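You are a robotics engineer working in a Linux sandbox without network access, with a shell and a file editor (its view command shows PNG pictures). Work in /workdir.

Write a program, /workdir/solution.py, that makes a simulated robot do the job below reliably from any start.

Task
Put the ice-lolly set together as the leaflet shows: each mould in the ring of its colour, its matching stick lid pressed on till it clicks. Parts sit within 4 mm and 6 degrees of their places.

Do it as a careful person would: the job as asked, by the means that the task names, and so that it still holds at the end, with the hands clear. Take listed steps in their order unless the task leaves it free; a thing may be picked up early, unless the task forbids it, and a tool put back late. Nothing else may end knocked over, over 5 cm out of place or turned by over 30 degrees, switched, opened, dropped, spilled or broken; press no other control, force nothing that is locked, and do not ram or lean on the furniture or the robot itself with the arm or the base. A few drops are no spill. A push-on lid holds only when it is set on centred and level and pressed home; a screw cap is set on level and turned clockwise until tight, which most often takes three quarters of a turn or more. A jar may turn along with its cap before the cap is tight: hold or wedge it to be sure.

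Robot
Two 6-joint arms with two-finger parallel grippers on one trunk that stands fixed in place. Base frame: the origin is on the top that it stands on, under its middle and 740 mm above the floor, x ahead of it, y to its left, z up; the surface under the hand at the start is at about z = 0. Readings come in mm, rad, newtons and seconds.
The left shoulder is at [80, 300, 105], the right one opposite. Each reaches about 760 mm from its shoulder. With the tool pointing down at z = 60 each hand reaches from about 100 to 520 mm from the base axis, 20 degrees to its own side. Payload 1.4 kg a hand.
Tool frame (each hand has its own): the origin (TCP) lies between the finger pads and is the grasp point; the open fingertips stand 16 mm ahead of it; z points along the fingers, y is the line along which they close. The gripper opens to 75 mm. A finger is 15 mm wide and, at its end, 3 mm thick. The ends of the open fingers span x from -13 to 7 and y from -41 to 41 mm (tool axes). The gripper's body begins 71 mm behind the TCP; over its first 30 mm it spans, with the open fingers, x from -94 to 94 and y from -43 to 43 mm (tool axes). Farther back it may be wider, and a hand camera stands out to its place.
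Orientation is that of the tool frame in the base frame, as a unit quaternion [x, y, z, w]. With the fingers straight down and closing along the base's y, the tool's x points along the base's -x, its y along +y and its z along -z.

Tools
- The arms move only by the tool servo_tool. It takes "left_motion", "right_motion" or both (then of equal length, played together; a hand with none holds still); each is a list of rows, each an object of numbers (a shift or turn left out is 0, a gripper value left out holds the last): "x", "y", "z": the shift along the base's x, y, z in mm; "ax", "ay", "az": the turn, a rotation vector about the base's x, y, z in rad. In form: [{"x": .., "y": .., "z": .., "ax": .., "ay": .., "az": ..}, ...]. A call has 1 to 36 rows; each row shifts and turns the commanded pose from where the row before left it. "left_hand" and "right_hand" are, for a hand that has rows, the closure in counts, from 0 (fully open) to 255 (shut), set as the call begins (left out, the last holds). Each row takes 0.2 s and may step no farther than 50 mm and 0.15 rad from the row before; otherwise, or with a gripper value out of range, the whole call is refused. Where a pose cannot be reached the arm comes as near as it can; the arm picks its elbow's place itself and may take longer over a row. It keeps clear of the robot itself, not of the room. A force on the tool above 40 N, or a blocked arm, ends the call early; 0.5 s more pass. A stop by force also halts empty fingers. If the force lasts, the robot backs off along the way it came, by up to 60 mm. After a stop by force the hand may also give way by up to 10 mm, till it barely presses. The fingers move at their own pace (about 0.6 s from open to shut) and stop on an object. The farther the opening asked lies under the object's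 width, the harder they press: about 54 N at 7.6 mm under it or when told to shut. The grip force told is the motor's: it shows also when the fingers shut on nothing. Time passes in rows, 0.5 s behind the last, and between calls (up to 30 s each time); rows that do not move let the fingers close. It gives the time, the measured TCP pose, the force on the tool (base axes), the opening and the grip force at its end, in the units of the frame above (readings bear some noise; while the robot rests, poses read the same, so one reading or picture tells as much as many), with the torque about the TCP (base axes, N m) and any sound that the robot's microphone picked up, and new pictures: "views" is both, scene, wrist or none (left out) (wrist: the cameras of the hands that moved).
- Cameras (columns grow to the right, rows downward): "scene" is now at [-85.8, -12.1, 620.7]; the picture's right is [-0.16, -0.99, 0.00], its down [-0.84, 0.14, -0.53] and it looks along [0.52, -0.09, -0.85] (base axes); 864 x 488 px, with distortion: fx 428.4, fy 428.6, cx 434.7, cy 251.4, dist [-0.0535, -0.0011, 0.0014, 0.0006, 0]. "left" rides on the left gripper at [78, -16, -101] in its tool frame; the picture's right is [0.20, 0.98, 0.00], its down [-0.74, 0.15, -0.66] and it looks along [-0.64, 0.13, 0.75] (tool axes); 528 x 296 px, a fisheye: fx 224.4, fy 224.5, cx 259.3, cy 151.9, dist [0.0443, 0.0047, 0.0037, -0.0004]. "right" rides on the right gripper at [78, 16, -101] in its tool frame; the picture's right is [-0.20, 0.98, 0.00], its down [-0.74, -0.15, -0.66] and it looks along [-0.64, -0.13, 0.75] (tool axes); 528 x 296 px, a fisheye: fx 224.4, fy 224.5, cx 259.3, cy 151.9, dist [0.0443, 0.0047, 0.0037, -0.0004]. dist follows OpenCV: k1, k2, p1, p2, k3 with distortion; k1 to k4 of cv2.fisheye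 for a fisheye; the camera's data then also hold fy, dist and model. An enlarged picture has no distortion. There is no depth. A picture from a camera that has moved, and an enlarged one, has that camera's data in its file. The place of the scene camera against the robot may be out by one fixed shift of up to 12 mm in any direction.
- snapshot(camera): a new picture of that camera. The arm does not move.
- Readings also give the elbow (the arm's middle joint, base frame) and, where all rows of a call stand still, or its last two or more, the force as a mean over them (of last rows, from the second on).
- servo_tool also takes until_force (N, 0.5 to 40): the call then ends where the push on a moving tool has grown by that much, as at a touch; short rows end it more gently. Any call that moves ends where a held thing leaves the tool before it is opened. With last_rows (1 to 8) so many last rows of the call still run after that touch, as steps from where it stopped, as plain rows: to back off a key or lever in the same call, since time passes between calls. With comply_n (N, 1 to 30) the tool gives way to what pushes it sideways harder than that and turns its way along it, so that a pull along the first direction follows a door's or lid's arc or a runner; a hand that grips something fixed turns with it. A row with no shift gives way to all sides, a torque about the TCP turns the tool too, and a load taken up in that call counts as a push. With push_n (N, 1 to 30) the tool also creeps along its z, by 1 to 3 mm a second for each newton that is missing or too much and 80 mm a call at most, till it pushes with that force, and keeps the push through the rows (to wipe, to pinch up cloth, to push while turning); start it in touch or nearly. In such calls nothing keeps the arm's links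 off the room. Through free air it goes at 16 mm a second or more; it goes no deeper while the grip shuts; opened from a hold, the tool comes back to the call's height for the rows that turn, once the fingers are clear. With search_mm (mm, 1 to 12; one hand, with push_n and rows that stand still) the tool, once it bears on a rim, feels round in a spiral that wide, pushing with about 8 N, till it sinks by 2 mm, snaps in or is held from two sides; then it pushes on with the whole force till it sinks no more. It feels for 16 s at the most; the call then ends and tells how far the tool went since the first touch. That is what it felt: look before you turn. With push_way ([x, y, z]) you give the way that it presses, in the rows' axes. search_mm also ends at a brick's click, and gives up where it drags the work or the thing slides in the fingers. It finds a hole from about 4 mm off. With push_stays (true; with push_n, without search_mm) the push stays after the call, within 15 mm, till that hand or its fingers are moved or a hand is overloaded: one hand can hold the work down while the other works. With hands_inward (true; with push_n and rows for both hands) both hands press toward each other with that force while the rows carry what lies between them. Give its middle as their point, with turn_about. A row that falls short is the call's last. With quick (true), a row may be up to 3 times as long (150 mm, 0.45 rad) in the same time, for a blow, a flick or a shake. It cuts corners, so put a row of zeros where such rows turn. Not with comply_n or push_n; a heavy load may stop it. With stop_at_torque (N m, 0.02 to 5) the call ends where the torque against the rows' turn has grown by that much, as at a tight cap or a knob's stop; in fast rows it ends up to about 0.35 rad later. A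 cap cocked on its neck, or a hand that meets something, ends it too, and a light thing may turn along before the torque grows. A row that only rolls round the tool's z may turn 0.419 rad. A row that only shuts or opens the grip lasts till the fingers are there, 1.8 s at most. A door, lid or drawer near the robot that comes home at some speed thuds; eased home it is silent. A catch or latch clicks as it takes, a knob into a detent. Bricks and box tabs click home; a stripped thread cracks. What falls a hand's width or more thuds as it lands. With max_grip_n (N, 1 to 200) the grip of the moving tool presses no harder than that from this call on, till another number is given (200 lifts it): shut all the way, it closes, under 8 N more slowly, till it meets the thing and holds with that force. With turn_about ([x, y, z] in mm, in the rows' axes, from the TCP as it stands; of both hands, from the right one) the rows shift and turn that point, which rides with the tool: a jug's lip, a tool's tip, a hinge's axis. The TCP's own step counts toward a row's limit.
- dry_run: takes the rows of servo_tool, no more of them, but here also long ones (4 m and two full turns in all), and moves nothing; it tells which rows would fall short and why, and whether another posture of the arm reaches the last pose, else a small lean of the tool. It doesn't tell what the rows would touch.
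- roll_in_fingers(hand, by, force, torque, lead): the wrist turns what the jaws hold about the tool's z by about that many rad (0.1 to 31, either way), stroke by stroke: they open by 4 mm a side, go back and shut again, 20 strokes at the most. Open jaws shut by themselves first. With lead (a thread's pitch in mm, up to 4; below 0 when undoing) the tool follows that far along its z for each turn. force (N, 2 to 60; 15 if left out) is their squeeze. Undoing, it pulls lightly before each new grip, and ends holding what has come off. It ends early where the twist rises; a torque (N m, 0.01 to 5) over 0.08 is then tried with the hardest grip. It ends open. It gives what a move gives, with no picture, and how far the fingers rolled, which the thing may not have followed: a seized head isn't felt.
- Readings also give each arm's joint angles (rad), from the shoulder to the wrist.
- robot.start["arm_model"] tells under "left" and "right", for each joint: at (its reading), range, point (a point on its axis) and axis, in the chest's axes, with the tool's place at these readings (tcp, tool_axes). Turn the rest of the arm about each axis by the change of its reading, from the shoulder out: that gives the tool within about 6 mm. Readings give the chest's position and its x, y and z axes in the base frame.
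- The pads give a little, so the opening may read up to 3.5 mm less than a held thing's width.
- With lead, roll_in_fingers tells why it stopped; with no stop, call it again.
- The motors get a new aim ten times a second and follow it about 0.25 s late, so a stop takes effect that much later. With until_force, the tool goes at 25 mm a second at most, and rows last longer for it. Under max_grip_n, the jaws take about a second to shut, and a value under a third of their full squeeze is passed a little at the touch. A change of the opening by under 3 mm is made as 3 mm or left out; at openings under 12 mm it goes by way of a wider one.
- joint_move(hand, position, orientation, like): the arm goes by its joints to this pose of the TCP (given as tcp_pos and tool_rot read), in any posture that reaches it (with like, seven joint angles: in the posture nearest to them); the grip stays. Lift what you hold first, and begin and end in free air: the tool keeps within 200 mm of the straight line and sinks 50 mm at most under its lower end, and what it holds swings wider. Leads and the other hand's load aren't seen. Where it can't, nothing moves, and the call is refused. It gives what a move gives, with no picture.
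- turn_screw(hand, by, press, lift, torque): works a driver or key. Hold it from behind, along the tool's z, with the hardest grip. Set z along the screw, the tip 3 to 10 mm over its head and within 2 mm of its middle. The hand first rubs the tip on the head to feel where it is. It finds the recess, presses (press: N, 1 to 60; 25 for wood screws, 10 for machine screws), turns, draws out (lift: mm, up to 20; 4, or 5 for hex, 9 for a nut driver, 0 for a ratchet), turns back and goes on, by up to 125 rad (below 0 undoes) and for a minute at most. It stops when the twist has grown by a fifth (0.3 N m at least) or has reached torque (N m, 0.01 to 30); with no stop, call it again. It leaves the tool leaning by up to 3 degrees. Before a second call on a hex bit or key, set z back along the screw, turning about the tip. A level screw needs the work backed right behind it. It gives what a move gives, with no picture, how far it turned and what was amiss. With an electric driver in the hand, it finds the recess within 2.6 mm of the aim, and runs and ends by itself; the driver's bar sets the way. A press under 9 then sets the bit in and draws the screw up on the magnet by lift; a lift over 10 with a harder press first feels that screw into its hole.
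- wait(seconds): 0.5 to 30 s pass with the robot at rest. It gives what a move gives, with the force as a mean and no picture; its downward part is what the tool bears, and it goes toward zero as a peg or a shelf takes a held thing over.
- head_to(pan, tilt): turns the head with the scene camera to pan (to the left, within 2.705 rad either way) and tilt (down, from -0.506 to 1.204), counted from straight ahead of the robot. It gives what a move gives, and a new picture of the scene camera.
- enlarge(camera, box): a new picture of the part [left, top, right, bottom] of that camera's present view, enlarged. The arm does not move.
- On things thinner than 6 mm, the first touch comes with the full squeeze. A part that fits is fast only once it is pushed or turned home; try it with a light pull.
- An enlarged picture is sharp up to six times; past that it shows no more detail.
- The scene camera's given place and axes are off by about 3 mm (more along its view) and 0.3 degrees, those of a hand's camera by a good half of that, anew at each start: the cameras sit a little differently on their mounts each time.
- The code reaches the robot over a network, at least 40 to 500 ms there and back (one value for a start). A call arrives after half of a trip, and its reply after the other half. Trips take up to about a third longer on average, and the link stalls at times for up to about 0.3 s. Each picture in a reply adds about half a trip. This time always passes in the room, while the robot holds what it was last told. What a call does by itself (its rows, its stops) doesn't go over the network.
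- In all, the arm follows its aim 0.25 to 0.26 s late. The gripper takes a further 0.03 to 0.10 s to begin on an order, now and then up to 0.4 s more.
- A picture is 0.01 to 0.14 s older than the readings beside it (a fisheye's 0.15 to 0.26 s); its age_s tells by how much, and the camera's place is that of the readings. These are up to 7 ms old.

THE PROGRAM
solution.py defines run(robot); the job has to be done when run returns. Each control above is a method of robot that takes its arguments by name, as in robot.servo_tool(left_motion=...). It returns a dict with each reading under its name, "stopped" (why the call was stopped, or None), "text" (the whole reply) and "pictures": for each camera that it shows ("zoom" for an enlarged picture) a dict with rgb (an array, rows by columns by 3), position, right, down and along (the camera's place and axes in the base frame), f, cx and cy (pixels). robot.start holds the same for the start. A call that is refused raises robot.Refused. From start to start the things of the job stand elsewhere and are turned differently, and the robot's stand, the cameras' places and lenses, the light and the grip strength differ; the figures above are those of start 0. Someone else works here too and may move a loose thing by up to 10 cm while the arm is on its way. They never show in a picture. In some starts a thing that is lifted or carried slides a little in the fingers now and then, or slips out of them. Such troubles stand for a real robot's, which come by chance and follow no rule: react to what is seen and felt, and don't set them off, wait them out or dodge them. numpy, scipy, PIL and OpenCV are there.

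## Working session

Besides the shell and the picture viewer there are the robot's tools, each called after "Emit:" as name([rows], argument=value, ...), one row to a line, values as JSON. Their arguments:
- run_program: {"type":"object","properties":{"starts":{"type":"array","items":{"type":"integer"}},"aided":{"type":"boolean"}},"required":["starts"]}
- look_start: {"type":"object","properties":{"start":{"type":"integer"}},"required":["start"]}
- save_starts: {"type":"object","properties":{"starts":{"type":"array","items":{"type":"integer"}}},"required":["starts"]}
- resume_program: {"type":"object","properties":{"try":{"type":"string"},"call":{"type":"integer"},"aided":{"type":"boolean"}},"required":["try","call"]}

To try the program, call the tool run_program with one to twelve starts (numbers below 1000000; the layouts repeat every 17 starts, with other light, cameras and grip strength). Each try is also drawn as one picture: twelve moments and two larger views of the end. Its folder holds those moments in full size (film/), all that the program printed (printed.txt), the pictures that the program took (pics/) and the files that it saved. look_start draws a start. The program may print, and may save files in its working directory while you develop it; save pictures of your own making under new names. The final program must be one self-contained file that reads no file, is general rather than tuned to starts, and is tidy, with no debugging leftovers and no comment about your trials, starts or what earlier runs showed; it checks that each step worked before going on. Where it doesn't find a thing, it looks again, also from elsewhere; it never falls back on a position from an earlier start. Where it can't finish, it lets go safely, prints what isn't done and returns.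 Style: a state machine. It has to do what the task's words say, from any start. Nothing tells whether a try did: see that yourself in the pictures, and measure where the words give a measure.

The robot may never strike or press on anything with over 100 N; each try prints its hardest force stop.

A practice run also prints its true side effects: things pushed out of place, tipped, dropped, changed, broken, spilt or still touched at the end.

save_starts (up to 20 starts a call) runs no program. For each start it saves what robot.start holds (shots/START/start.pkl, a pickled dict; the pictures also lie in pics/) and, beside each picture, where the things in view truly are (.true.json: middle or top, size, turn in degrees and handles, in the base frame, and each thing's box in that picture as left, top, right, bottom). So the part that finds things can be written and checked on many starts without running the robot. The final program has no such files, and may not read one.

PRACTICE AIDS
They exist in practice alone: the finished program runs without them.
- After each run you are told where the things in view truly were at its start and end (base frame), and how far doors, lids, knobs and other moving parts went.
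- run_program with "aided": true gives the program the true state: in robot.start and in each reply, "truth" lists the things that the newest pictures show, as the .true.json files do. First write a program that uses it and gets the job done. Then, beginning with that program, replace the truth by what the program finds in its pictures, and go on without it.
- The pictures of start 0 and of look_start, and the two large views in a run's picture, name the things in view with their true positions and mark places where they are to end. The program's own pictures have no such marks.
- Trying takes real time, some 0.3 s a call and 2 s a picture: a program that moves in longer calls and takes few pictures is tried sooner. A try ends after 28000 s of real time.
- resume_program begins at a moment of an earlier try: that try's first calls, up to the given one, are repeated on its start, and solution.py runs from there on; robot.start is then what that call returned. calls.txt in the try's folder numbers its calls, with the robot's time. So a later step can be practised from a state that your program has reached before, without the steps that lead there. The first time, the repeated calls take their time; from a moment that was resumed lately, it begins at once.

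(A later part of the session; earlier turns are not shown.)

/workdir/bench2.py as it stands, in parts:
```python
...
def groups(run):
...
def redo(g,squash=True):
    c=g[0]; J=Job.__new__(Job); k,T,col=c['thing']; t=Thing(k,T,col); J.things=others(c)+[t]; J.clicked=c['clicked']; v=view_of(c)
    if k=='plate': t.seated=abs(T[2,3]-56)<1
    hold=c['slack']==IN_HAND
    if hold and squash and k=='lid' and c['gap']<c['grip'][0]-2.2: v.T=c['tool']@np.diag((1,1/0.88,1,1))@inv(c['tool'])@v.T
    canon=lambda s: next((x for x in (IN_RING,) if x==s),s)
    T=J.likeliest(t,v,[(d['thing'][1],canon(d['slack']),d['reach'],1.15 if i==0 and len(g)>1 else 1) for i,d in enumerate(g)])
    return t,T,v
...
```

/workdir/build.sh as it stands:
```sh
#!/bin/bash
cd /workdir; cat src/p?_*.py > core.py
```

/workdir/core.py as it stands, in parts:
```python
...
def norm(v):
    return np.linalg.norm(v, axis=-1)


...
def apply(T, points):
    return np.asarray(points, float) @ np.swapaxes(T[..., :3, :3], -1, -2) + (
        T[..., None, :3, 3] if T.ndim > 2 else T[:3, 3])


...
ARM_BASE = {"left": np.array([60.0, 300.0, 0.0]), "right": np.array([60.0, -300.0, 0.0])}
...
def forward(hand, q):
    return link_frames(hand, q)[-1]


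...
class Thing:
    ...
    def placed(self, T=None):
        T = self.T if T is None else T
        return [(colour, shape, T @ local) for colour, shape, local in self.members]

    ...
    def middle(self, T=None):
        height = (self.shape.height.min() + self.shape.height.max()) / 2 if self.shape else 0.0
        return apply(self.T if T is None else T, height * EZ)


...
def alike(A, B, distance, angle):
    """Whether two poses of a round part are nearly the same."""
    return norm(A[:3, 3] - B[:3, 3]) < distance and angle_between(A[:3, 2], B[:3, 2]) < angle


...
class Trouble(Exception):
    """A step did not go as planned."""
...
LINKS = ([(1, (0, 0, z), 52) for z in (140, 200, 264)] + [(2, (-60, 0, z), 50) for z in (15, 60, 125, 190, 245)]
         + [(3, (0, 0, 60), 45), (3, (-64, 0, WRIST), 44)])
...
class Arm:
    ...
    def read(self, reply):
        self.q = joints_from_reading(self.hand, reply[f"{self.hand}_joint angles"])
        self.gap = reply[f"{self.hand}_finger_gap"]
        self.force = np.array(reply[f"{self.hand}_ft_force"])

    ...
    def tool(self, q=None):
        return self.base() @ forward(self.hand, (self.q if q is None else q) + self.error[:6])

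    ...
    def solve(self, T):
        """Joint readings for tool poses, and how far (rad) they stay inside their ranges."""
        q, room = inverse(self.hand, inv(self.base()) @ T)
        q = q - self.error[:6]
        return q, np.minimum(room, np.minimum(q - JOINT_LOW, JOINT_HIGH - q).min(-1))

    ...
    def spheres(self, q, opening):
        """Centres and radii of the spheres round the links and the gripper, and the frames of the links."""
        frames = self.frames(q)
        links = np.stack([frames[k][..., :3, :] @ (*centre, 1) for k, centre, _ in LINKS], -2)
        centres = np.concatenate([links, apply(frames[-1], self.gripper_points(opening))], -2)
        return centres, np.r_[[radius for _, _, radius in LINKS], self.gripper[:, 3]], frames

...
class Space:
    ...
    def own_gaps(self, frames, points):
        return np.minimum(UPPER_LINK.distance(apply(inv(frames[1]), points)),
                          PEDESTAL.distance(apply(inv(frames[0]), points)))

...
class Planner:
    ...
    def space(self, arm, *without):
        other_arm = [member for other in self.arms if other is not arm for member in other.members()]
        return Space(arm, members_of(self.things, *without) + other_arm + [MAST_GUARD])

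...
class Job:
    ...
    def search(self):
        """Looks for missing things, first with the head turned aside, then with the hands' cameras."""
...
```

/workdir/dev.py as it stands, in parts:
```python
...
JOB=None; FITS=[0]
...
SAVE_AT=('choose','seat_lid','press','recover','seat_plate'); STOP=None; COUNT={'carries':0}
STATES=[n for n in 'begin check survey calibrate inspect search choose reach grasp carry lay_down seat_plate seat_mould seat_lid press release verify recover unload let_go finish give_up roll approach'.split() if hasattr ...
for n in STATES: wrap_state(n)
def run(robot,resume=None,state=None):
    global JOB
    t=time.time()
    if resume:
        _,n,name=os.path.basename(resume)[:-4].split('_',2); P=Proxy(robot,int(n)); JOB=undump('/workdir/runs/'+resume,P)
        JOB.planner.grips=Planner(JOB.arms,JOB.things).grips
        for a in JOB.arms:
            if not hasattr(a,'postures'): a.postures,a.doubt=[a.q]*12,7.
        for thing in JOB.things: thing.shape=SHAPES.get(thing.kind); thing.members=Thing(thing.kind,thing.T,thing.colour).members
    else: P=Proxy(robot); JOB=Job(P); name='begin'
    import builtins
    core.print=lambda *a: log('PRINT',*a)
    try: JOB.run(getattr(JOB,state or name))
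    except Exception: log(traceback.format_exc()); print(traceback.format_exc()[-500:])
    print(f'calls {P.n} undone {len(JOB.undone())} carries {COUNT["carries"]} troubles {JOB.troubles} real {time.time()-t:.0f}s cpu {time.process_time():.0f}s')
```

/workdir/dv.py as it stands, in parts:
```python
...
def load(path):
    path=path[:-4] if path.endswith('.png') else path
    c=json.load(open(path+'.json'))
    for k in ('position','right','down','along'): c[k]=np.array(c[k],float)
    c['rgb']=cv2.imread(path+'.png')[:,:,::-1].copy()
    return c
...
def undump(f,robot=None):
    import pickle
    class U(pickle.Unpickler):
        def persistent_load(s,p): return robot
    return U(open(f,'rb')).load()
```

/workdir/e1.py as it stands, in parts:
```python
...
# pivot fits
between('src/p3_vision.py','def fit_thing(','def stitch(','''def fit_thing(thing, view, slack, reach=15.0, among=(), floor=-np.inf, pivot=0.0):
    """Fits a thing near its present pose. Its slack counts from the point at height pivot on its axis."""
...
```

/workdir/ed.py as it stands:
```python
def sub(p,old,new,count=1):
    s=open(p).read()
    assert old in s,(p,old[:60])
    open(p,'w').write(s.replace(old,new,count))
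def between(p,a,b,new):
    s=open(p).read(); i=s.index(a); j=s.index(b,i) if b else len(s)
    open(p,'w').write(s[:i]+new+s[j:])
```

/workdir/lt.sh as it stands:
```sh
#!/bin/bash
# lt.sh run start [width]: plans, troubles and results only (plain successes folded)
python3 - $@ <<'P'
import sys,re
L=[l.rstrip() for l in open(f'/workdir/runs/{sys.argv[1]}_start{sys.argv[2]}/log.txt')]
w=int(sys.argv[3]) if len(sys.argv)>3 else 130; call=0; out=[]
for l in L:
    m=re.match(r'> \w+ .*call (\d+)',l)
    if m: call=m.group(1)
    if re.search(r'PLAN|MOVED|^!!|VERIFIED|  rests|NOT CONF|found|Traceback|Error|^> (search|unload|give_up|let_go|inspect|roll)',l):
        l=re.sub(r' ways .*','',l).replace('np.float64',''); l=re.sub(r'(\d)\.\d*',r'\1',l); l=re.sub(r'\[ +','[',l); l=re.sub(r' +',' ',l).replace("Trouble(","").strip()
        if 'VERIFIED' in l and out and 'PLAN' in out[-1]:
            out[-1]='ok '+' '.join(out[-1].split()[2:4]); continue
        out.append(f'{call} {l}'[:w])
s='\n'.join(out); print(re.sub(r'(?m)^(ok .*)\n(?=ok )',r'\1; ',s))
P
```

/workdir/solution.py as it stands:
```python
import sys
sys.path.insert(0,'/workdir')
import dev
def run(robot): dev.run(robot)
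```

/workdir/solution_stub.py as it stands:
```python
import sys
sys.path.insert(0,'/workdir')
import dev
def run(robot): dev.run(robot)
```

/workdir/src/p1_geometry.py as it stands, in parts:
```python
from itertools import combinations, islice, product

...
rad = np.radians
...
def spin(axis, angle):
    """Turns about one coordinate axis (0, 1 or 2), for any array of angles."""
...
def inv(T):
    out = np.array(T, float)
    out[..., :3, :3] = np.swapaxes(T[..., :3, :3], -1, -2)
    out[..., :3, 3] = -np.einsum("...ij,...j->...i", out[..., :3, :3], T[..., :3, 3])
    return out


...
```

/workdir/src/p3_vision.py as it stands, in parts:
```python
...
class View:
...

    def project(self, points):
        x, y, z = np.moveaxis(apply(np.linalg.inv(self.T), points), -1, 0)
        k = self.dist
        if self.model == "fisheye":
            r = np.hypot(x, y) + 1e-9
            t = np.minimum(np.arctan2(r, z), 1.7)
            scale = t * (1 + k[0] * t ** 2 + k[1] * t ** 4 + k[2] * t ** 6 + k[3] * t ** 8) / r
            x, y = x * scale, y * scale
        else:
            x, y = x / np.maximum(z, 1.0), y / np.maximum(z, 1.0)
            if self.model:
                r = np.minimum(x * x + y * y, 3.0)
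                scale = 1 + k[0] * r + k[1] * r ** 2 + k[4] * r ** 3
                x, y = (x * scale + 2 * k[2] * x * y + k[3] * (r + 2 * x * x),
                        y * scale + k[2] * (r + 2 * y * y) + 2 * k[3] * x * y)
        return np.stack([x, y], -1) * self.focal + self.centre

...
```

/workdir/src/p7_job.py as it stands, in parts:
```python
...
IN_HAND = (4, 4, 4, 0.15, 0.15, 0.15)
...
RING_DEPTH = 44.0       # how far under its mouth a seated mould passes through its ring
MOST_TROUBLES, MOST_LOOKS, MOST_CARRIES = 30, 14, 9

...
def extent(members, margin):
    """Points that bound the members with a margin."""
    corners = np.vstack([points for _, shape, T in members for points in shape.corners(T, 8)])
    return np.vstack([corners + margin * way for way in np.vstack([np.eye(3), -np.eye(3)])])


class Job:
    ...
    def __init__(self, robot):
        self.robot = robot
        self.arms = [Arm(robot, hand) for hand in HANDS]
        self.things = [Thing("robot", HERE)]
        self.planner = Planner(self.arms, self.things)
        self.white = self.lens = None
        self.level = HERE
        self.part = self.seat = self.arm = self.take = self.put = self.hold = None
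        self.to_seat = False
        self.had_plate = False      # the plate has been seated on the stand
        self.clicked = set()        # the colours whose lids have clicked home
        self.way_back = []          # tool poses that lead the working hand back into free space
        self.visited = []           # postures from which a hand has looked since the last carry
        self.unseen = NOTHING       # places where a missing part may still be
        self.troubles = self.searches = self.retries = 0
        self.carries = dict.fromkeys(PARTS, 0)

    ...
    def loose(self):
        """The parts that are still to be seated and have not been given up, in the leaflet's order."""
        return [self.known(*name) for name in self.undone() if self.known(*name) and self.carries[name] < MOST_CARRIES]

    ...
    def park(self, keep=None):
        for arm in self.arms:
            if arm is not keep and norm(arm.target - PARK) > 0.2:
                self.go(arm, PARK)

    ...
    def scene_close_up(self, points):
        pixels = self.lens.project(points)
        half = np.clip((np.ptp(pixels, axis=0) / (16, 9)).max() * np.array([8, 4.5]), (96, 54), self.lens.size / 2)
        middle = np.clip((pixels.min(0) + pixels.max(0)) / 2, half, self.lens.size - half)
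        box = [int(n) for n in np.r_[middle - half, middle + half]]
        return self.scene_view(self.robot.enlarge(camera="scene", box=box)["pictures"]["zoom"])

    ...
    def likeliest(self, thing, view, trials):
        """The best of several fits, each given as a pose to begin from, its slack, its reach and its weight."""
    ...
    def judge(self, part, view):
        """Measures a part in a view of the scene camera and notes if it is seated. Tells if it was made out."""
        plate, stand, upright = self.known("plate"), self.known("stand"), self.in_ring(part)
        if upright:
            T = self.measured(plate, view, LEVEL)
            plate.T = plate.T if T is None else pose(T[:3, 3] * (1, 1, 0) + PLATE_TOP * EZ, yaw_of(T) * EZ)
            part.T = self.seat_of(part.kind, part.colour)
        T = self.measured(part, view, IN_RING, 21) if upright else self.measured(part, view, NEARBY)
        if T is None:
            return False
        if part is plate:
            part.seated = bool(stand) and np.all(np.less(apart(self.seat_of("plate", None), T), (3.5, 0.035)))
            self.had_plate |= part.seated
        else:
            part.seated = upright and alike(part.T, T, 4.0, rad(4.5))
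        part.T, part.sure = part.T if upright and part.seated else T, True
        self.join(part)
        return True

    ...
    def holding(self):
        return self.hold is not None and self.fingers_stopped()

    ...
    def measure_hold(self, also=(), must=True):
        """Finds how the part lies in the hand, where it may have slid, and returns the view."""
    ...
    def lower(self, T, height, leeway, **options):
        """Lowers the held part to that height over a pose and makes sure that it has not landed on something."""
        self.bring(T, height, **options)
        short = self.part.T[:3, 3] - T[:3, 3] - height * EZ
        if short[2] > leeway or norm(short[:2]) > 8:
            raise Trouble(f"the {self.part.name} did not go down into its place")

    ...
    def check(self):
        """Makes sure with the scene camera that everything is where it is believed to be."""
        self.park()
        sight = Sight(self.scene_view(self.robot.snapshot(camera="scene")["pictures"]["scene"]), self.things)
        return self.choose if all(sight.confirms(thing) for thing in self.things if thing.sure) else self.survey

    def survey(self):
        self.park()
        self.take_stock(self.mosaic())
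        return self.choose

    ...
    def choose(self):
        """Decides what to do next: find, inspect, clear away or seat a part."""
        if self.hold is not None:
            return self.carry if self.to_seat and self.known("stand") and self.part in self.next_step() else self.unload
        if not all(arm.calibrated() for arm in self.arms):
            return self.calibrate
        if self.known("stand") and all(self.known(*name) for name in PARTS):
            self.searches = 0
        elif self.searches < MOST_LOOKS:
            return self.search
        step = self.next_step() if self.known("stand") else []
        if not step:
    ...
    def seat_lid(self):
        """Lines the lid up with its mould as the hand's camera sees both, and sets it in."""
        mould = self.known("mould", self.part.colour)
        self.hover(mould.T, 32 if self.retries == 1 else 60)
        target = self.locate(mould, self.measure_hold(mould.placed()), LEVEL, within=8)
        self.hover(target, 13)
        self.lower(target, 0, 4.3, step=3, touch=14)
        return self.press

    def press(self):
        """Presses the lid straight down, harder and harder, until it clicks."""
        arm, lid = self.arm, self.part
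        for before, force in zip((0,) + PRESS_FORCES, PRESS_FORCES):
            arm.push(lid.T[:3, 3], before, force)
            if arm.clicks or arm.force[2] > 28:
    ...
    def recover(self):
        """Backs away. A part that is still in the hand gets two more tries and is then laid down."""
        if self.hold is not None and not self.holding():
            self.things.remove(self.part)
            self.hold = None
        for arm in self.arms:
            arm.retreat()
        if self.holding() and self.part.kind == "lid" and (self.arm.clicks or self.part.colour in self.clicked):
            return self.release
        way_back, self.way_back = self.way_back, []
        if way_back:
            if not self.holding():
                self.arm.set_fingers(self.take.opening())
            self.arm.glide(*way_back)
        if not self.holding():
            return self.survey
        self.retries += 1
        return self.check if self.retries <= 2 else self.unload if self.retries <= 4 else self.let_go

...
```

```bash
cd /workdir; python3 - <<'E'
import pickle,numpy as np
R=pickle.load(open('v/b_new.pkl','rb')); O=pickle.load(open('v/b_nosq_oldor.pkl','rb'))
for k,v in R.items():
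    if k[2]=='hold' and k[3].endswith('lid') and (v[1]>4 or v[0]>7 or np.isnan(v[0])): print(k[0],k[1],k[3],v[2],np.round(v[:2],1),'was',np.round(O[k][:2],1))
w=[(v[:2],O[k][:2]) for k,v in R.items() if k[2]=='hold' and k[3].endswith('lid') and v[2][0]==43]
print(len(w),np.nanmedian(np.array(w),0))
E
grep -n "def measure_hold" -A16 src/p7_job.py
```

```text
033_start0 332 yellow lid (43, 137) [ 4.9 11.4] was [8.4 6. ]
033_start0 334 yellow lid (43, 137) [4.4 7.3] was [5.7 7.3]
033_start10 375 purple lid (8, -58) [7.2 0.3] was [7.2 0.3]
033_start10 395 purple lid (16, 75) [7.1 0.8] was [7.1 0.8]
033_start13 335 purple lid (16, 45) [7.9 0.6] was [7.9 0.6]
033_start16 276 orange lid (16, -60) [10.   1.2] was [10.   1.2]
033_start16 324 red lid (43, 135) [4.  9.2] was [5.2 3.3]
033_start16 326 red lid (43, 135) [3.8 9.4] was [7.1 5. ]
033_start16 379 red lid (16, 105) [7.5 1.1] was [7.5 1.1]
033_start16 434 purple lid (43, 120) [9.  8.2] was [nan nan]
033_start16 456 purple lid (16, 45) [2.3 9.7] was [2.3 9.7]
033_start16 458 purple lid (16, 45) [ 3.3 10.7] was [ 3.3 10.7]
033_start8 287 orange lid (16, 52) [7.6 1.5] was [7.7 1.6]
036_start30 564 green lid (16, 38) [7.1 0.4] was [7.1 0.4]
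036_start35 221 yellow lid (43, 135) [2.7 8.2] was [5.2 3.5]
036_start35 223 yellow lid (43, 135) [2.8 4.7] was [4.7 1.3]
036_start36 302 red lid (43, 135) [ 2.4 24.6] was [ 9.3 25.3]
036_start36 304 red lid (43, 135) [5.9 8.8] was [2.4 0.3]
036_start36 379 purple lid (8, 135) [5.7 9.1] was [5.7 9.1]
036_start36 381 purple lid (8, 135) [ 6.  14.8] was [ 6.  14.8]
036_start36 383 purple lid (8, 135) [ 6.6 12.4] was [ 6.6 12.4]
036_start38 238 yellow lid (16, -45) [2.2 4.9] was [2.2 4.9]
036_start38 389 blue lid (16, -75) [7.7 7.9] was [2.3 4.3]
036_start39 398 orange lid (16, 60) [7.2 0.9] was [7.2 0.9]
036_start39 403 orange lid (16, 60) [7.2 1.5] was [7.2 1.5]
036_start39 416 orange lid (16, 60) [8.3 1.7] was [8.3 1.7]
036_start39 427 orange lid (16, 60) [8.8 0.7] was [8.8 0.7]
036_start39 458 orange lid (16, 68) [8.1 1.3] was [8.1 1.4]
036_start39 462 orange lid (16, 68) [8.6 1. ] was [8.6 1. ]
036_start39 477 orange lid (16, 68) [8.4 1.2] was [8.6 1.1]
036_start39 493 orange lid (16, 68) [7.9 1.7] was [7.9 1.8]
036_start39 626 purple lid (43, 120) [nan nan] was [12.4  1.9]
036_start40 555 green lid (16, 30) [3.2 4.4] was [3.2 4.4]
51 [[2.85690771 0.71887541]
 [5.40501317 2.09089477]]
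275:    def measure_hold(self, also=(), must=True):
276-        """Finds how the part lies in the hand, where it may have slid, and returns the view."""
277-        arm, part = self.arm, self.part
278-        if not self.holding():
279-            raise Trouble(f"the {part.name} is no longer in the hand")
280-        part.T = arm.tool() @ self.hold
281-        view = arm.look_closely(extent(part.placed() + list(also), 10))
282-        T = self.likeliest(part, view, [(arm.tool() @ spin(1, turn) @ self.hold, IN_HAND, reach, weight) for turn, reach, weight
283-                                        in ((0, 8, 1.15), (0, 21, 1), (0.3, 21, 1), (-0.3, 21, 1))])
284-        if T is not None:
285-            part.T, self.hold = T, inv(arm.tool()) @ T
286-        elif must:
287-            raise Trouble(f"the {part.name} cannot be made out in the hand")
288-        return view
289-
290-    def bring(self, T, height, **options):
291-        """Moves the held part to that height over a pose. Tells if it touched something."""
```

```bash
cd /workdir && cat > /tmp/e.py <<'E'
from ed import *
p='src/p7_job.py'
sub(p,'''        T = self.likeliest(part, view, [(arm.tool() @ spin(1, turn) @ self.hold, IN_HAND, reach, weight) for turn, reach, weight
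                                        in ((0, 8, 1.15), (0, 21, 1), (0.3, 21, 1), (-0.3, 21, 1))])
''','''        squashed = part.kind == "lid" and arm.gap < self.take.width - 2.2
        T = self.likeliest(part, view.stretched(arm.tool(), 1 / SQUASH) if squashed else view,
                           [(arm.tool() @ spin(1, turn) @ self.hold, IN_HAND, reach, weight)
                            for turn, reach, weight in ((0, 8, 1.15), (0, 21, 1), (0.3, 21, 1), (-0.3, 21, 1))])
''')
sub(p,'''MOST_TROUBLES, MOST''','''SQUASH = 0.88           # the share of its width that is left of a lid which gives in the grip
MOST_TROUBLES, MOST''')
p='src/p3_vision.py'
sub(p,'''    def project(self, points):
''','''    def stretched(self, frame, factor):
        """The same picture as one of a world that is stretched along a frame's y axis."""
        view = copy(self)
        view.T = frame @ np.diag((1, factor, 1, 1)) @ inv(frame) @ self.T
        return view

    def project(self, points):
''')
sub('src/p1_geometry.py','from itertools','from copy import copy\nfrom itertools')
E
PYTHONPATH=. python3 /tmp/e.py; ./build.sh; awk '/^> choose  call 386$/,/^> unload/' runs/036_start39/log.txt | cut -c1-210 | grep -v -E "drift|PRINT|^> (check|choose)| settle " | head -60
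```

```text
  PLAN orange lid [166.2 119.7  11. ] t68 left w16 lean 60 r0.8 to SEAT ways at [-4.3 -0.  24.5] z [-0.14, -0.04, -0.99] [[7, 2, 54]] [[0, 0, 30]] [[0, 0, 66]] [[-30, 37, 27]] cpu 0.2
> reach orange lid call 386
   #387 t873.8 l set_fingers 4 {'left_hand': 112} off [ 0.6 -2.4 -0.8] 0.3d F [0.2, -0.1, 0.9] gap 41.8
   #388 t881.8 l sweep 36  off [ 2.9 -2.  -1.9] 0.9d F [-0.2, 0.6, 0.3] gap 41.8
  fit114 learn left doubt 7 miss -1.0 marks +1 q [-0.6  0.   2.   1.2  0.1 -0.9] err [-0.3  0.   0.1 -0.8 -1.6  1.4] [-2.5 -1.9  0.6]
  fit115 reach[0] orange lid at [168.9 120.8  18.1] t68.1 moved [-4.5 -0.8  4.2] 0.2d n=133 share=0.80 | vs truth [-0.3  0.9 -1.8] t71
> approach orange lid call 390
   #391 t887.1 l approach 16 {'until_force': 12} off [ 0.2 -1.  -3.3] 0.1d F [0.4, -0.9, -0.3] gap 41.8
> grasp orange lid call 392
   #393 t890.1 l set_fingers 4 {'left_hand': 255} off [ 0.8 -0.5 -0.3] 0.2d F [-0.1, -1.2, 0.1] gap 14.6
   #394 t892.5 l grasp 8  off [ 0.7 -0.4  0.1] 0.2d F [-0.4, 0.1, -0.3] gap 14.6
  fit116 measure_hold[0] orange lid at [169.  120.3  51.8] t71.3 moved [-0.6  0.1  3.6] 3.3d n=145 share=0.84 | vs truth [-0.3  0.4  1.3] t71
> carry orange lid call 395
   #396 t903.2 l sweep 36  off [0.9 1.  2.8] 0.4d F [-1.9, 2.7, -2.4] gap 14.6
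   #397 t905.4 l sweep 7  off [ 0.6  1.5 -0.4] 0.9d F [-0.5, 0.1, 0.2] gap 14.6
  fit117 measure_hold[0] orange lid at [ 369.1 -239.9  162.3] t1.1 moved [-0.1 -0.3 -0.3] 0.5d n=79 share=0.48 | vs truth [3.2 1.3 6.3] t2
> seat_lid orange lid call 398
   #399 t907.8 l bring 4  off [ 0.6 -2.8  0.7] 0.6d F [-1.2, 1.2, -0.3] gap 14.6
  fit118 measure_hold[0] orange lid at [ 370.2 -243.4  165.2] t1.5 moved [ 0.7  0.  -0.2] 0.2d n=116 share=0.58 | vs truth [3.3 1.4 6.2] t0
  fit119 seat_lid orange mould at [ 374.1 -242.7  100.6] t0.0 moved [ 5.7 -1.9  3.6] 0.0d n=33 share=0.31 | vs truth [ 6.1 -2.7  2.1] t7
   #404 t915.2 l bring 11  off [ 0.6 -0.4  3.7] 0.8d F [0.6, -0.8, 0.3] gap 14.6
   #406 t918.6 l bring 7 {'until_force': 14} off [ 1.  -1.1  5.2] 1.6d F [-0.7, -2.0, 3.1] gap 14.6
!! seat_lid Trouble('the orange lid did not go down into its place')
> recover orange lid call 406
   #407 t922.5 l recover 15  off [ 0.5 -2.1  7.3] 1.4d F [-0.8, 2.6, -0.9] gap 14.6
   #408 t930.4 l sweep 34  off [ 0.7 -2.5  0.7] 0.9d F [0.2, 0.5, 1.6] gap 14.6
> carry orange lid call 409
   #410 t938.0 l sweep 31  off [ 2.1 -2.2  0.9] 0.9d F [-2.9, 2.8, -2.3] gap 14.6
  fit120 measure_hold[0] orange lid at [ 371.6 -242.   164.8] t0.8 moved [0.8 1.3 0.9] 0.4d n=130 share=0.67 | vs truth [0.7 0.1 5.8] t3
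> seat_lid orange lid call 411
   #412 t941.2 l bring 9  off [ 1.  -0.2 -6.1] 1.6d F [0.9, -1.5, 0.1] gap 14.6
  fit121 measure_hold[0] orange lid at [ 367.7 -242.   128. ] t0.3 moved [ 0.4 -0.8 -0.5] 0.3d n=89 share=0.55 | vs truth [ 1.8 -1.   8. ] t2
  fit122 seat_lid orange mould at [ 370.4 -241.3  100.5] t0.1 moved [ 2.  -0.6  3.5] 0.1d n=71 share=0.29 | vs truth [ 1.4 -1.3  3. ] t0
   #417 t947.5 l bring 6  off [-0.2  0.1 -1.1] 0.3d F [0.7, 0.0, -0.7] gap 14.6
   #418 t949.8 l bring 7 {'until_force': 14} off [ 1.2 -2.4  6.4] 2.0d F [1.0, -1.1, 2.0] gap 14.6
!! seat_lid Trouble('the orange lid did not go down into its place')
> recover orange lid call 418
   #419 t953.6 l recover 15  off [-0.9 -1.1  4.3] 1.2d F [-1.4, 1.3, -1.3] gap 14.6
   #420 t960.6 l sweep 31  off [ 1.4 -4.1  1.9] 0.8d F [0.6, -1.5, 0.8] gap 14.6
> carry orange lid call 421
   #422 t968.3 l sweep 31  off [ 2.3 -2.8  3.9] 0.8d F [-2.7, 2.1, -0.4] gap 14.6
  fit123 measure_hold[0] orange lid at [ 370.  -244.1  165.7] t0.4 moved [-1.   0.2 -1.3] 0.7d n=131 share=0.66 | vs truth [ 0.9 -0.1  5.7] t2
> seat_lid orange lid call 423
   #424 t970.4 l bring 3  off [-0.9 -1.8 -5.4] 1.5d F [1.9, -2.9, 0.5] gap 14.6
  fit124 measure_hold[0] orange lid at [ 367.7 -240.1  158.3] t0.3 moved [ 0.1 -0.   1.5] 0.3d n=126 share=0.62 | vs truth [2.7 0.9 8.3] t1
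  fit125 seat_lid orange mould at [ 371.7 -240.8  105.3] t0.1 moved [ 3.3 -0.1  8.3] 0.1d n=117 share=0.73 | vs truth [ 2.7 -0.8  7.8] t0
   #428 t976.8 l bring 12  off [-1.6  0.5  2.9] 0.5d F [-0.8, 1.2, -0.8] gap 14.6
   #432 t982.6 l bring 7 {'until_force': 14} off [ 1.6 -6.   8.6] 2.4d F [0.9, -0.4, 6.1] gap 14.6
!! seat_lid Trouble('the orange lid did not go down into its place')
> recover orange lid call 432
   #433 t986.7 l recover 16  off [-0.1 -0.2 -3.4] 0.8d F [0.8, 0.0, 0.0] gap 14.6
> unload orange lid call 433
```

```bash
cd /workdir && cat > t_rel2.py <<'E'
from bench2 import *
def one(run):
    G=list(groups(run)); out=[]
    for a,b in zip(G,G[1:]):
        if b[0]['who']=='seat_lid' and a[0]['call']==b[0]['call'] and b[0]['truth']['tilt']<3:
            t,T,v=redo(a)
            if T is None: continue
            el=t.middle(T)-a[0]['truth']['centre']; row=[]
            for z in (1,2,4,8):
                b[0]['slack']=(4 if z<8 else 8,4 if z<8 else 8,z,.004,.004,.02); m,M,_=redo(b)
                row.append(np.full(3,np.nan) if M is None else m.middle(M)-b[0]['truth']['centre']-el)
            out.append((run[5:],a[0]['call'],a[0]['grip'],np.array(row)))
    return out
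R=sum(Pool(2).map(one,sorted(glob.glob('runs/033_start*')+glob.glob('runs/036_start*')),1),[])
E=np.array([r[3] for r in R]); print(len(E))
for k in range(4): print(k,'xy',np.nanpercentile(norm(E[:,k,:2]),[50,80,90,97]),'z',np.nanpercentile(E[:,k,2],[3,10,50,90,97]),np.isnan(E[:,k,0]).sum())
for r in R:
    if not norm(r[3][1])<3.5: print(r[:3],r[3][1],r[3][2])
E
python3 t_rel2.py; awk '/^> choose  call 453$/,/^> choose  call 49/' runs/036_start40/log.txt | cut -c1-330 | grep -v -E "drift|PRINT|^> (check|choose)" | head -24
```

```text
107
0 xy [1.2 1.9 3.5 5.1] z [-2.5 -1.5 -0.9 -0.3  0.1] 2
1 xy [1.1 1.7 2.6 4.4] z [-1.9 -1.5 -0.9 -0.3  0.1] 2
2 xy [1.  1.7 3.  4.5] z [-2.  -1.5 -0.9 -0.2  0.2] 2
3 xy [1.  1.7 3.1 4.9] z [-2.  -1.5 -0.9 -0.2  0.2] 2
('033_start11', 530, (16, 53)) [-1.   2.9 -1.7] [-1.   3.  -1.7]
('033_start13', 286, (16, 68)) [ 3.5 -1.8 -0.5] [ 3.5 -1.8 -0.5]
('036_start30', 418, (16, 60)) [2.6 4.8 0.3] [2.6 4.8 0.3]
('036_start31', 467, (16, 83)) [ 1.3 -4.5 -1.1] [ 1.3 -4.4 -1. ]
('036_start31', 479, (16, 83)) [ 1.5 -4.2 -0.3] [ 1.5 -4.3 -0.3]
('036_start31', 491, (16, 83)) [ 1.  -3.8 -0.7] [ 1.  -3.7 -0.6]
('036_start35', 366, (16, 38)) [2.9 3.  1. ] [2.9 3.  1.1]
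('036_start35', 415, (16, 75)) [-0.4  4.1 -0.3] [-0.4  4.1 -0.3]
('036_start35', 593, (16, 83)) [nan nan nan] [nan nan nan]
('036_start39', 477, (16, 68)) [nan nan nan] [nan nan nan]
('036_start40', 406, (16, 75)) [ 0.4  5.3 -1.5] [ 0.4  5.3 -1.5]
('036_start40', 537, (16, 30)) [ 1.5  3.6 -3.8] [ 1.5  3.6 -3.8]
  PLAN blue lid [ 157.8 -111.6   18.8] t70 right w16 lean 30 r0.5 to SEAT ways at [-2.4  0.6 26.3] z [0.59, 0.3, -0.75] [[-33, -16, 41]] [[0, 0, 30]] [[0, 0, 66]] [[-18, -21, 48]] cpu 0.2
> reach blue lid call 453
   #454 t1021.0 r set_fingers 4 {'right_hand': 133} off [ 4.5  3.1 -3.7] 0.9d F [-0.7, -0.8, -0.4] gap 36.1
   #455 t1029.8 r sweep 36  off [-1.2  2.4 -0.8] 0.8d F [-0.9, 0.8, -0.4] gap 36.1
   #456 t1033.2 r sweep 13  off [ 0.6 -0.4 -2.7] 1.3d F [-0.2, 0.7, 1.4] gap 36.1
  fit137 learn right doubt 7 miss -1.0 marks +1 q [ 2.2 -0.3  2.6  1.1  0.7 -1. ] err [-0.3 -0.   0.4 -2.8 -0.8  2. ] [-8.2 -1.3  0.4]
  fit138 reach[0] blue lid at [ 151.  -113.6   21.1] t70.0 moved [ 0.4  0.1 -0.5] 0.3d n=187 share=0.92 | vs truth [0.2 0.5 1.3] t71
> approach blue lid call 458
   #459 t1035.4 r approach 15 {'until_force': 12} off [-31.4 -15.2  39.8] 0.5d F [0.2, -1.3, 0.1] gap 36.1 ** None ["right hand out of reach, approached as far as the arm can: row 2 (row 2: the arm would meet the robot's body; short by 5.0 mm and 0.017 rad)"]
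!! approach Trouble('the right arm was stopped: out of reach')
> recover blue lid call 459
   #460 t1037.0 r set_fingers 4 {'right_hand': 133} off [0. 0. 0.] 0.0d F [0.4, -0.9, -0.6] gap 36.1
   #461 t1038.4 r recover 3  off [-1.4  0.5  0.2] 0.4d F [-0.5, 0.5, 0.7] gap 36.1
> survey  call 461
   #462 t1047.8 r sweep 36  off [ 0.7 -4.1 -6.4] 2.6d F [0.8, -0.3, 0.3] gap 36.1
   #463 t1052.2 r sweep 18  off [ 3.6 -0.5 -2.7] 1.5d F [-0.3, 1.1, -1.8] gap 36.1
  fit139 judge blue lid at [ 150.5 -113.8   21.5] t70.1 moved [-0.4 -0.2  0.5] 0.4d n=135 share=0.87 | vs truth [-0.2  0.3  1.8] t71
  PLAN blue lid [ 157.8 -111.7   18.8] t70 right w16 lean 60 r0.8 to SEAT ways at [-0.  0. 28.] z [0.12, 0.25, -0.96] [[-7, -14, 53]] [[0, 0, 30]] [[0, 0, 66]] [[-9, -47, 27]] cpu 0.2
> reach blue lid call 472
   #473 t1060.6 r set_fingers 4 {'right_hand': 133} off [ 3.3 -0.5 -2.3] 1.4d F [-1.0, 0.2, -0.2] gap 36.1
   #474 t1068.6 r sweep 36  off [0.3 3.5 1.7] 1.3d F [0.0, 0.7, 1.0] gap 36.1
   #475 t1070.6 r sweep 6  off [-1.1  2.4  0.8] 0.9d F [0.6, 0.5, 0.4] gap 36.1
  fit140 learn right doubt 7 miss -1.0 marks +1 q [ 1.6 -0.7  2.5  1.1  0.1 -1.8] err [-0.2 -0.   0.4 -2.7 -0.8  2. ] [-8.3 -1.4  0.5]
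  fit141 reach[0] blue lid at [ 151.8 -113.2   20.4] t70.2 moved [ 1.3  0.6 -1.1] 0.2d n=129 share=0.84 | vs truth [1.  0.9 0.7] t71
```

```bash
cd /workdir && grep -h -B3 "would meet" runs/03[0-6]_start*/log.txt | grep -c "would meet"; cat > t_d.py <<'E'
from bench import *
for f in ('runs/036_start40/trouble_459.pkl','runs/036_start40/trouble_478.pkl'):
    if not os.path.exists(f): print(glob.glob('runs/036_start40/trouble*')); continue
    J=undump(f); a=J.arm
    for name,q in (('now',a.q),('goal',a.solve(J.take.tool)[0])):
        c,r,fr=a.spheres(q,a.opening)
        d=np.hypot(c[:,0]-7,c[:,1])-r; k=d.argmin()
        cr=apply(forward(a.hand,q)@inv(a.tool(q)),c); dr=np.hypot(cr[:,0]-7,cr[:,1])-r
        own=J.planner.space(a).own_gaps(fr,c[len(LINKS):])-r[len(LINKS):]
        print(name,q,'mast',d.min().round(1),k,len(LINKS),c[k],'reading',dr.min().round(1),'own',own.min().round(1),a.gripper[own.argmin()],'base',[ (np.hypot(*(c[:,:2]-b[:2]).T)-r)[len(LINKS):].min().round() for b in ARM_BASE.values()])
E
python3 t_d.py
```

```text
3
now [ 2.2 -0.3  2.6  1.1  0.7 -1. ] mast 110.8 68 10 [   8.1 -125.3   91.3] reading 113.6 own 29.3 [ -5.  33. -89.  17.   0.] base [np.float64(410.0), np.float64(89.0)]
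goal [ 2.  -0.3  2.8  0.7  0.7 -1.3] mast 74.2 9 10 [ -29.8 -112.4  133.9] reading 74.0 own 34.0 [ -5.  33. -89.  17.   0.] base [np.float64(395.0), np.float64(104.0)]
now [ 1.5 -0.6  2.7  0.9  0.1 -1.9] mast 80.5 9 10 [  67.3 -108.9  205.5] reading 83.8 own 30.4 [-80.  33. -89.  17.   0.] base [np.float64(396.0), np.float64(92.0)]
goal [ 1.5 -0.6  2.7  0.8  0.1 -1.9] mast 81.1 9 10 [  69.2 -108.5  199.7] reading 84.4 own 31.1 [-80.  33. -89.  17.   0.] base [np.float64(395.0), np.float64(92.0)]
```

```bash
cd /workdir && python3 - <<'E'
import glob,re,numpy as np
for run in sorted(glob.glob('runs/0[23]*_start*')):
    try: L=open(run+'/log.txt').read().split('\n')
    except: continue
    st=''
    for l in L:
        if l.startswith('> '): st=l
        m=re.search(r'MOVED (.*?) \[(.*?)\] -> \[(.*?)\] t (\S+) call (\d+)',l)
        if m:
            a,b=(np.fromstring(m.group(k),sep=',') for k in (2,3))
            if np.linalg.norm((a-b)[:2])>25 and abs(a[2]-b[2])<4: print(run[5:],m.group(1),a,b,m.group(5),st[:40])
E
cat runs/036_start39/printed.txt | tail -3; ls runs/036_start39 | grep -v -E "^fit|^state|^trouble"
```

```text
030_start12 purple lolly mould [508.   0.  19.] [455. -53.  19.] 157 > recover purple mould call 156
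030_start2 purple stick lid [473.   0.  17.] [487. -88.  17.] 439 > reach purple lid call 437
030_start6 purple stick lid [ 404. -487.   24.] [ 401. -457.   24.] 320 > grasp red lid call 318
030_start6 purple stick lid [ 274. -258.   30.] [ 241. -268.   32.] 418 > release purple lid call 417
033_start16 red stick lid [194. 130.  17.] [169. 172.  17.] 358 > reach red lid call 356
035_start13 yellow stick lid [ 418. -324.   32.] [ 385. -317.   32.] 377 > roll yellow lid call 376
calls 707 undone 0 carries 22 troubles 13 real 994s cpu 69s
calls.txt
cases.pkl
film
film.png
log.txt
pics
printed.txt
solution.py
track.txt
```

```bash
cd /workdir && cat > /tmp/e.py <<'E'
from ed import *
p='src/p7_job.py'
sub(p,'''        self.had_plate = False      # the plate has been seated on the stand
''','''        self.had_plate = False      # the plate has been seated on the stand
        self.audit_due = False      # parts of the set may have been disturbed since they were measured
''')
sub(p,"part.seated = upright and alike(part.T, T, 4.0, rad(4.5))","part.seated = upright and alike(part.T, T, 4.0, rad(3.5 if part.colour in self.clicked else 4.5))")
sub(p,'''    def survey(self):
''','''    def audit(self):
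        """Measures each mould in the set anew, with its lid if it has one."""
        self.park()
        self.audit_due = False
        for part in [thing for thing in self.things if thing.kind == "mould" and thing.seated]:
            self.judge(part, self.scene_close_up(extent(part.placed(), 35)))
        return self.check

    def survey(self):
''')
sub(p,'''        if self.hold is not None:
            return self.carry if''','''        if self.audit_due:
            return self.audit
        if self.hold is not None:
            return self.carry if''')
sub(p,'''        self.lower(target, 0, 4.3, step=3, touch=14)
        return self.press
''','''        self.lower(target, 0, 4.3, step=3, touch=14)
        lid, T, hold = self.part, self.part.T, self.hold
        self.measure_hold(must=False)
        if not alike(self.hold, hold, 12, 0.2):
            raise Trouble(f"the {lid.name} has been pushed round in the fingers")
        lid.T, self.hold = T, hold
        return self.press
''')
sub(p,'''        self.park()
        return self.check if self.judge(self.part, self.scene_close_up(extent(self.part.placed(), 15))) else self.survey
''','''        self.park()
        made_out = self.judge(self.part, self.scene_close_up(extent(self.part.placed(), 15)))
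        self.audit_due = not self.loose()
        return self.check if made_out else self.survey
''')
sub(p,'''        if self.hold is not None and not self.holding():
            self.things.remove''','''        self.audit_due = True
        if self.hold is not None and not self.holding():
            self.things.remove''')
sub('dev.py',"'begin check survey","'audit begin check survey")
sub('dev.py',"        for a in JOB.arms:\n","        if not hasattr(JOB,'audit_due'): JOB.audit_due=True\n        for a in JOB.arms:\n")
E
PYTHONPATH=. python3 /tmp/e.py; ./build.sh; cat > e3.py <<'E'
import sys; sys.path.insert(0,'/workdir')
import dev
from dev import *
def run(robot): dev.run(robot,'036_start40/state_584_choose.pkl')
E
echo "import sys; sys.path.insert(0,'/workdir')
from e3 import run" > solution.py; grep -n "def alike" -A6 src/p1_geometry.py
```

```text
(no output)
```

Emit:
resume_program(try="036_start40", call=584, aided=true)

```text
start 40: the program ran to its end; ended at 1336 s after 30 calls; force stops 0; side effects: none; picture: runs/037_start40/film.png
truly, at the start (base frame, mm): steel lolly stand middle [329.0, 45.0, 34.0], turned -26.0 degrees; white rack plate middle [269.0, -388.0, 25.0], turned -80.0 degrees; green lolly mould middle [483.0, 336.0, 51.0], turned -59.0 degrees; purple lolly mould middle [415.0, 325.0, 51.0], turned -90.0 degrees; orange lolly mould middle [515.0, 208.0, 51.0], turned 155.0 degrees; yellow lolly mould middle [257.0, 266.0, 51.0], turned 123.0 degrees; red lolly mould middle [265.0, 419.0, 51.0], turned -145.0 degrees; blue lolly mould middle [330.0, 245.0, 51.0], turned -90.0 degrees; blue stick lid middle [555.0, -106.0, 24.0], turned 81.0 degrees; yellow stick lid middle [482.0, -294.0, 56.0],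 turned -91.0 degrees; red stick lid middle [414.0, -521.0, 24.0], turned 132.0 degrees; orange stick lid middle [517.0, 31.0, 24.0], turned 2.0 degrees; green stick lid middle [407.0, -293.0, 56.0], turned -91.0 degrees; purple stick lid middle [404.0, -487.0, 24.0], turned -109.0 degrees; right mould board middle [360.0, -292.0, 32.0], turned -91.0 degrees; left mould board middle [375.0, 325.0, 22.0], turned -90.0 degrees
truly, at the end (base frame, mm): steel lolly stand middle [329.0, 45.0, 34.0], turned -26.0 degrees; white rack plate middle [330.0, 45.0, 67.0], turned -26.0 degrees; green lolly mould middle [253.0, 30.0, 55.0], turned -101.0 degrees; purple lolly mould middle [368.0, -23.0, 55.0], turned -131.0 degrees; orange lolly mould middle [351.0, 87.0, 55.0], turned 172.0 degrees; yellow lolly mould middle [408.0, 58.0, 55.0], turned 141.0 degrees; red lolly mould middle [291.0, 115.0, 55.0], turned 109.0 degrees; blue lolly mould middle [309.0, 4.0, 55.0], turned -116.0 degrees; blue stick lid middle [309.0, 4.0, 89.0], turned -10.0 degrees; yellow stick lid middle [408.0, 58.0, 89.0], turned -43.0 degrees; red stick lid middle [291.0, 115.0, 89.0], turned -164.0 degrees; orange stick lid middle [351.0, 87.0, 89.0], turned 128.0 degrees; green stick lid middle [253.0, 30.0, 89.0], turned -7.0 degrees; purple stick lid middle [368.0, -23.0, 89.0], turned -158.0 degrees
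calls 614 undone 0 carries 1 troubles 5 real 31s cpu 4s
```

```bash
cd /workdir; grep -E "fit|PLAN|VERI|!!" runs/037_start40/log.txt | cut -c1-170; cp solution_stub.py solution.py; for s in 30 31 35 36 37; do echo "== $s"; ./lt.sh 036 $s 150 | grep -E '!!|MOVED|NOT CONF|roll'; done
```

```text
  fit1 judge plate at [330.1  44.6  56.3] t0.2 moved [0.  0.  0.3] 0.2d n=338 share=0.63 | vs truth [ 0.1 -0.4  0.3] t0
  fit2 judge yellow mould at [408.9  58.3  97.7] t0.2 moved [ 1.3 -0.9  0.7] 0.2d n=139 share=0.89 | vs truth [0.9 0.4 0.2] t0
  fit3 judge plate at [330.1  44.6  56.3] t0.3 moved [-0.  -0.   0.3] 0.3d n=549 share=0.71 | vs truth [ 0.1 -0.4  0.3] t0
  fit4 judge orange mould at [351.2  86.7  98.5] t0.2 moved [1.6 0.4 1.5] 0.2d n=139 share=0.95 | vs truth [ 0.1 -0.2  1. ] t0
  fit5 judge plate at [330.1  44.6  56.2] t0.3 moved [0.  0.  0.2] 0.3d n=542 share=0.73 | vs truth [ 0.1 -0.4  0.2] t0
  fit6 judge red mould at [292.1 115.1  97.7] t0.3 moved [0.5 1.7 0.7] 0.3d n=142 share=0.93 | vs truth [0.9 0.1 0.2] t0
  fit7 judge plate at [330.2  44.6  56.2] t0.2 moved [ 0.  -0.   0.2] 0.2d n=404 share=0.67 | vs truth [ 0.2 -0.4  0.2] t0
  fit8 judge purple mould at [369.5 -23.2  97.4] t0.2 moved [0.8 1.  0.4] 0.2d n=137 share=0.68 | vs truth [ 1.4 -0.1 -0.1] t0
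  fit9 judge plate at [330.1  44.6  56.3] t0.3 moved [-0.1 -0.   0.3] 0.3d n=646 share=0.72 | vs truth [ 0.1 -0.4  0.3] t0
  fit10 judge blue mould at [309.    0.1  97.3] t5.3 moved [-1.6 -2.8  0.3] 5.3d n=125 share=0.67 | vs truth [ 1.2 -0.6 -0. ] t5
  fit11 judge plate at [330.1  44.6  56.2] t0.3 moved [0.  0.  0.2] 0.3d n=495 share=0.80 | vs truth [ 0.1 -0.4  0.2] t0
  fit12 judge green mould at [254.1  29.   97.9] t0.4 moved [ 1.5 -1.   0.9] 0.4d n=135 share=0.70 | vs truth [0.8 0.1 0.4] t0
  PLAN blue lid [309.4   0.7  89.3] t5 right w16 lean 30 r0.4 to SEAT ways at [ 0.  0. 28.] z [0.36, 0.45, -0.82] [[-20, -25, 45]] [[0, 0, 66]] [[0, 0, 66]] [[-18, -21, 4
  fit13 learn right doubt 7 miss 2.3 marks +8 q [ 0.9 -0.   1.8  0.8  0.  -0. ] err [-0.3 -0.1  0.3 -2.6 -0.8  1.9] [-8.  -1.6 -0.5]
  fit14 reach[0] blue lid at [308.2   1.5  98.1] t5.8 moved [-0.8  1.4  0.8] 0.5d n=119 share=0.69 | vs truth [0.6 1.2 0.1] t5
  fit15 measure_hold[0] blue lid at [309.6   2.   98.9] t5.0 moved [1.  1.2 0.2] 1.1d n=116 share=0.69 | vs truth [3.  0.5 1. ] t5
  fit16 seat_mould plate at [331.3  45.1  56.2] t0.6 moved [1.2 0.5 0.2] 0.7d n=411 share=0.70 | vs truth [1.3 0.1 0.2] t0
  fit17 judge plate at [329.9  44.9  56.2] t0.3 moved [-0.2  0.4  0.2] 0.6d n=550 share=0.76 | vs truth [-0.1 -0.1  0.2] t0
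  fit18 judge blue lid at [310.6   3.8  97. ] t0.3 moved [0.6 0.3 0. ] 0.3d n=131 share=0.68 | vs truth [ 1.5 -0.2  0. ] t0
  VERIFIED blue lid [310.    3.5  89. ] t0
  fit19 judge plate at [329.9  45.   56.3] t0.2 moved [-0.   0.   0.3] 0.2d n=336 share=0.73 | vs truth [-0.1 -0.   0.3] t0
  fit20 judge yellow mould at [408.8  58.2  97.8] t0.2 moved [ 1.3 -0.5  0.8] 0.2d n=138 share=0.89 | vs truth [0.8 0.4 0.3] t0
  fit21 judge plate at [329.9  45.   56.3] t0.3 moved [ 0.  -0.   0.3] 0.3d n=554 share=0.79 | vs truth [-0.1 -0.   0.3] t0
  fit22 judge orange mould at [351.3  86.9  98.2] t0.2 moved [1.5 0.4 1.2] 0.2d n=138 share=0.96 | vs truth [ 0.2 -0.1  0.7] t0
  fit23 judge plate at [329.9  45.   56.2] t0.3 moved [-0.  -0.   0.2] 0.3d n=542 share=0.76 | vs truth [-0.1 -0.   0.2] t0
  fit24 judge red mould at [292.4 115.2  97.4] t0.3 moved [0.3 1.1 0.4] 0.3d n=139 share=0.90 | vs truth [ 1.2  0.2 -0.1] t0
  fit25 judge plate at [329.9  45.   56.2] t0.2 moved [ 0.  -0.   0.2] 0.2d n=407 share=0.74 | vs truth [-0.1 -0.   0.2] t0
  fit26 judge purple mould at [369.  -23.2  97.9] t0.2 moved [1.2 0.9 0.9] 0.2d n=138 share=0.64 | vs truth [ 0.9 -0.2  0.4] t0
  fit27 judge plate at [329.9  45.   56.2] t0.3 moved [-0.1 -0.   0.2] 0.3d n=505 share=0.81 | vs truth [-0.1 -0.   0.2] t0
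  fit28 judge green mould at [253.8  29.5  97.8] t0.5 moved [ 1.6 -1.6  0.8] 0.5d n=133 share=0.70 | vs truth [ 0.5 -0.3  0.3] t0
  fit29 judge plate at [329.9  44.9  56.3] t0.3 moved [ 0.  -0.   0.3] 0.3d n=649 share=0.78 | vs truth [-0.1 -0.1  0.3] t0
  fit30 judge blue mould at [310.5   3.8  97.1] t0.3 moved [0.5 0.3 0.1] 0.3d n=138 share=0.70 | vs truth [ 1.3 -0.1 -0.4] t0
== 30
38 fit11 NOT CONFIRMED lid rack [378 -308 -0 ] t0
183 MOVED purple lolly mould [263, 93, 60] -> [262, 88, 65] t 16 call 184
262 > roll yellow lid call 262
281 > roll yellow lid call 281
281 MOVED yellow stick lid [421, -324, 32] -> [417, -311, 25] t 71 call 282
319 !! approach 'the hand met something on its way to the yellow lid')
492 !! carry 'the right arm was stopped: stopped in row 31 (right hand): the held thing left the tool; the commanded pose is now the measured one')
561 MOVED green stick lid [299, -409, 25] -> [297, -403, 26] t 73 call 562
== 31
199 MOVED blue lolly mould [225, -52, 68] -> [224, -54, 56] t 15 call 200
312 MOVED orange stick lid [188, -522, 20] -> [168, -520, 24] t 112 call 313
317 fit100 NOT CONFIRMED orange lid [188 -524 17] t71 unsure ((999), (1920))
463 !! seat_lid 'the blue lid did not go down into its place')
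476 !! seat_lid 'the blue lid did not go down into its place')
== 35
271 !! carry 'the right arm was stopped: stopped in row 35 (right hand): the held thing left the tool; the commanded pose is now the measured one')
272 MOVED orange stick lid [361, -310, 31] -> [362, -301, 32] t 112 call 273
320 MOVED orange stick lid [200, -154, 20] -> [192, -159, 17] t 71 call 321
445 MOVED blue stick lid [164, -90, 19] -> [155, -90, 17] t 71 call 446
462 !! carry 'the right arm was stopped: stopped in row 11 (right hand): the held thing left the tool; the commanded pose is now the measured one')
479 !! approach 'the hand met something on its way to the blue lid')
507 MOVED blue stick lid [164, -349, 21] -> [159, -367, 24] t 112 call 508
511 fit146 NOT CONFIRMED blue lid [169 -345 17] t71 unsure ((900), (1815))
525 !! approach 'the right arm was stopped: out of reach')
559 MOVED blue stick lid [175, -193, 28] -> [186, -205, 24] t 113 call 560
564 fit157 NOT CONFIRMED blue lid [176 -188 17] t71 unsure ((1398), (1134))
== 36
102 MOVED orange lolly mould [255, -69, 62] -> [254, -68, 55] t 0 call 103
146 MOVED purple lolly mould [359, -26, 61] -> [360, -27, 55] t 0 call 147
194 MOVED green lolly mould [328, -152, 68] -> [328, -151, 55] t 0 call 195
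268 !! seat_lid 'the orange lid did not go down into its place')
386 MOVED purple stick lid [189, 160, 23] -> [184, 169, 24] t 112 call 387
== 37
218 MOVED yellow stick lid [269, -250, 31] -> [269, -246, 25] t 71 call 219
268 MOVED white rack plate [352, -2, 67] -> [349, -5, 76] t 14 call 274
268 !! seat_lid 'the orange lid did not go down into its place')
278 MOVED white rack plate [349, -6, 76] -> [351, -1, 67] t 0 call 279
```

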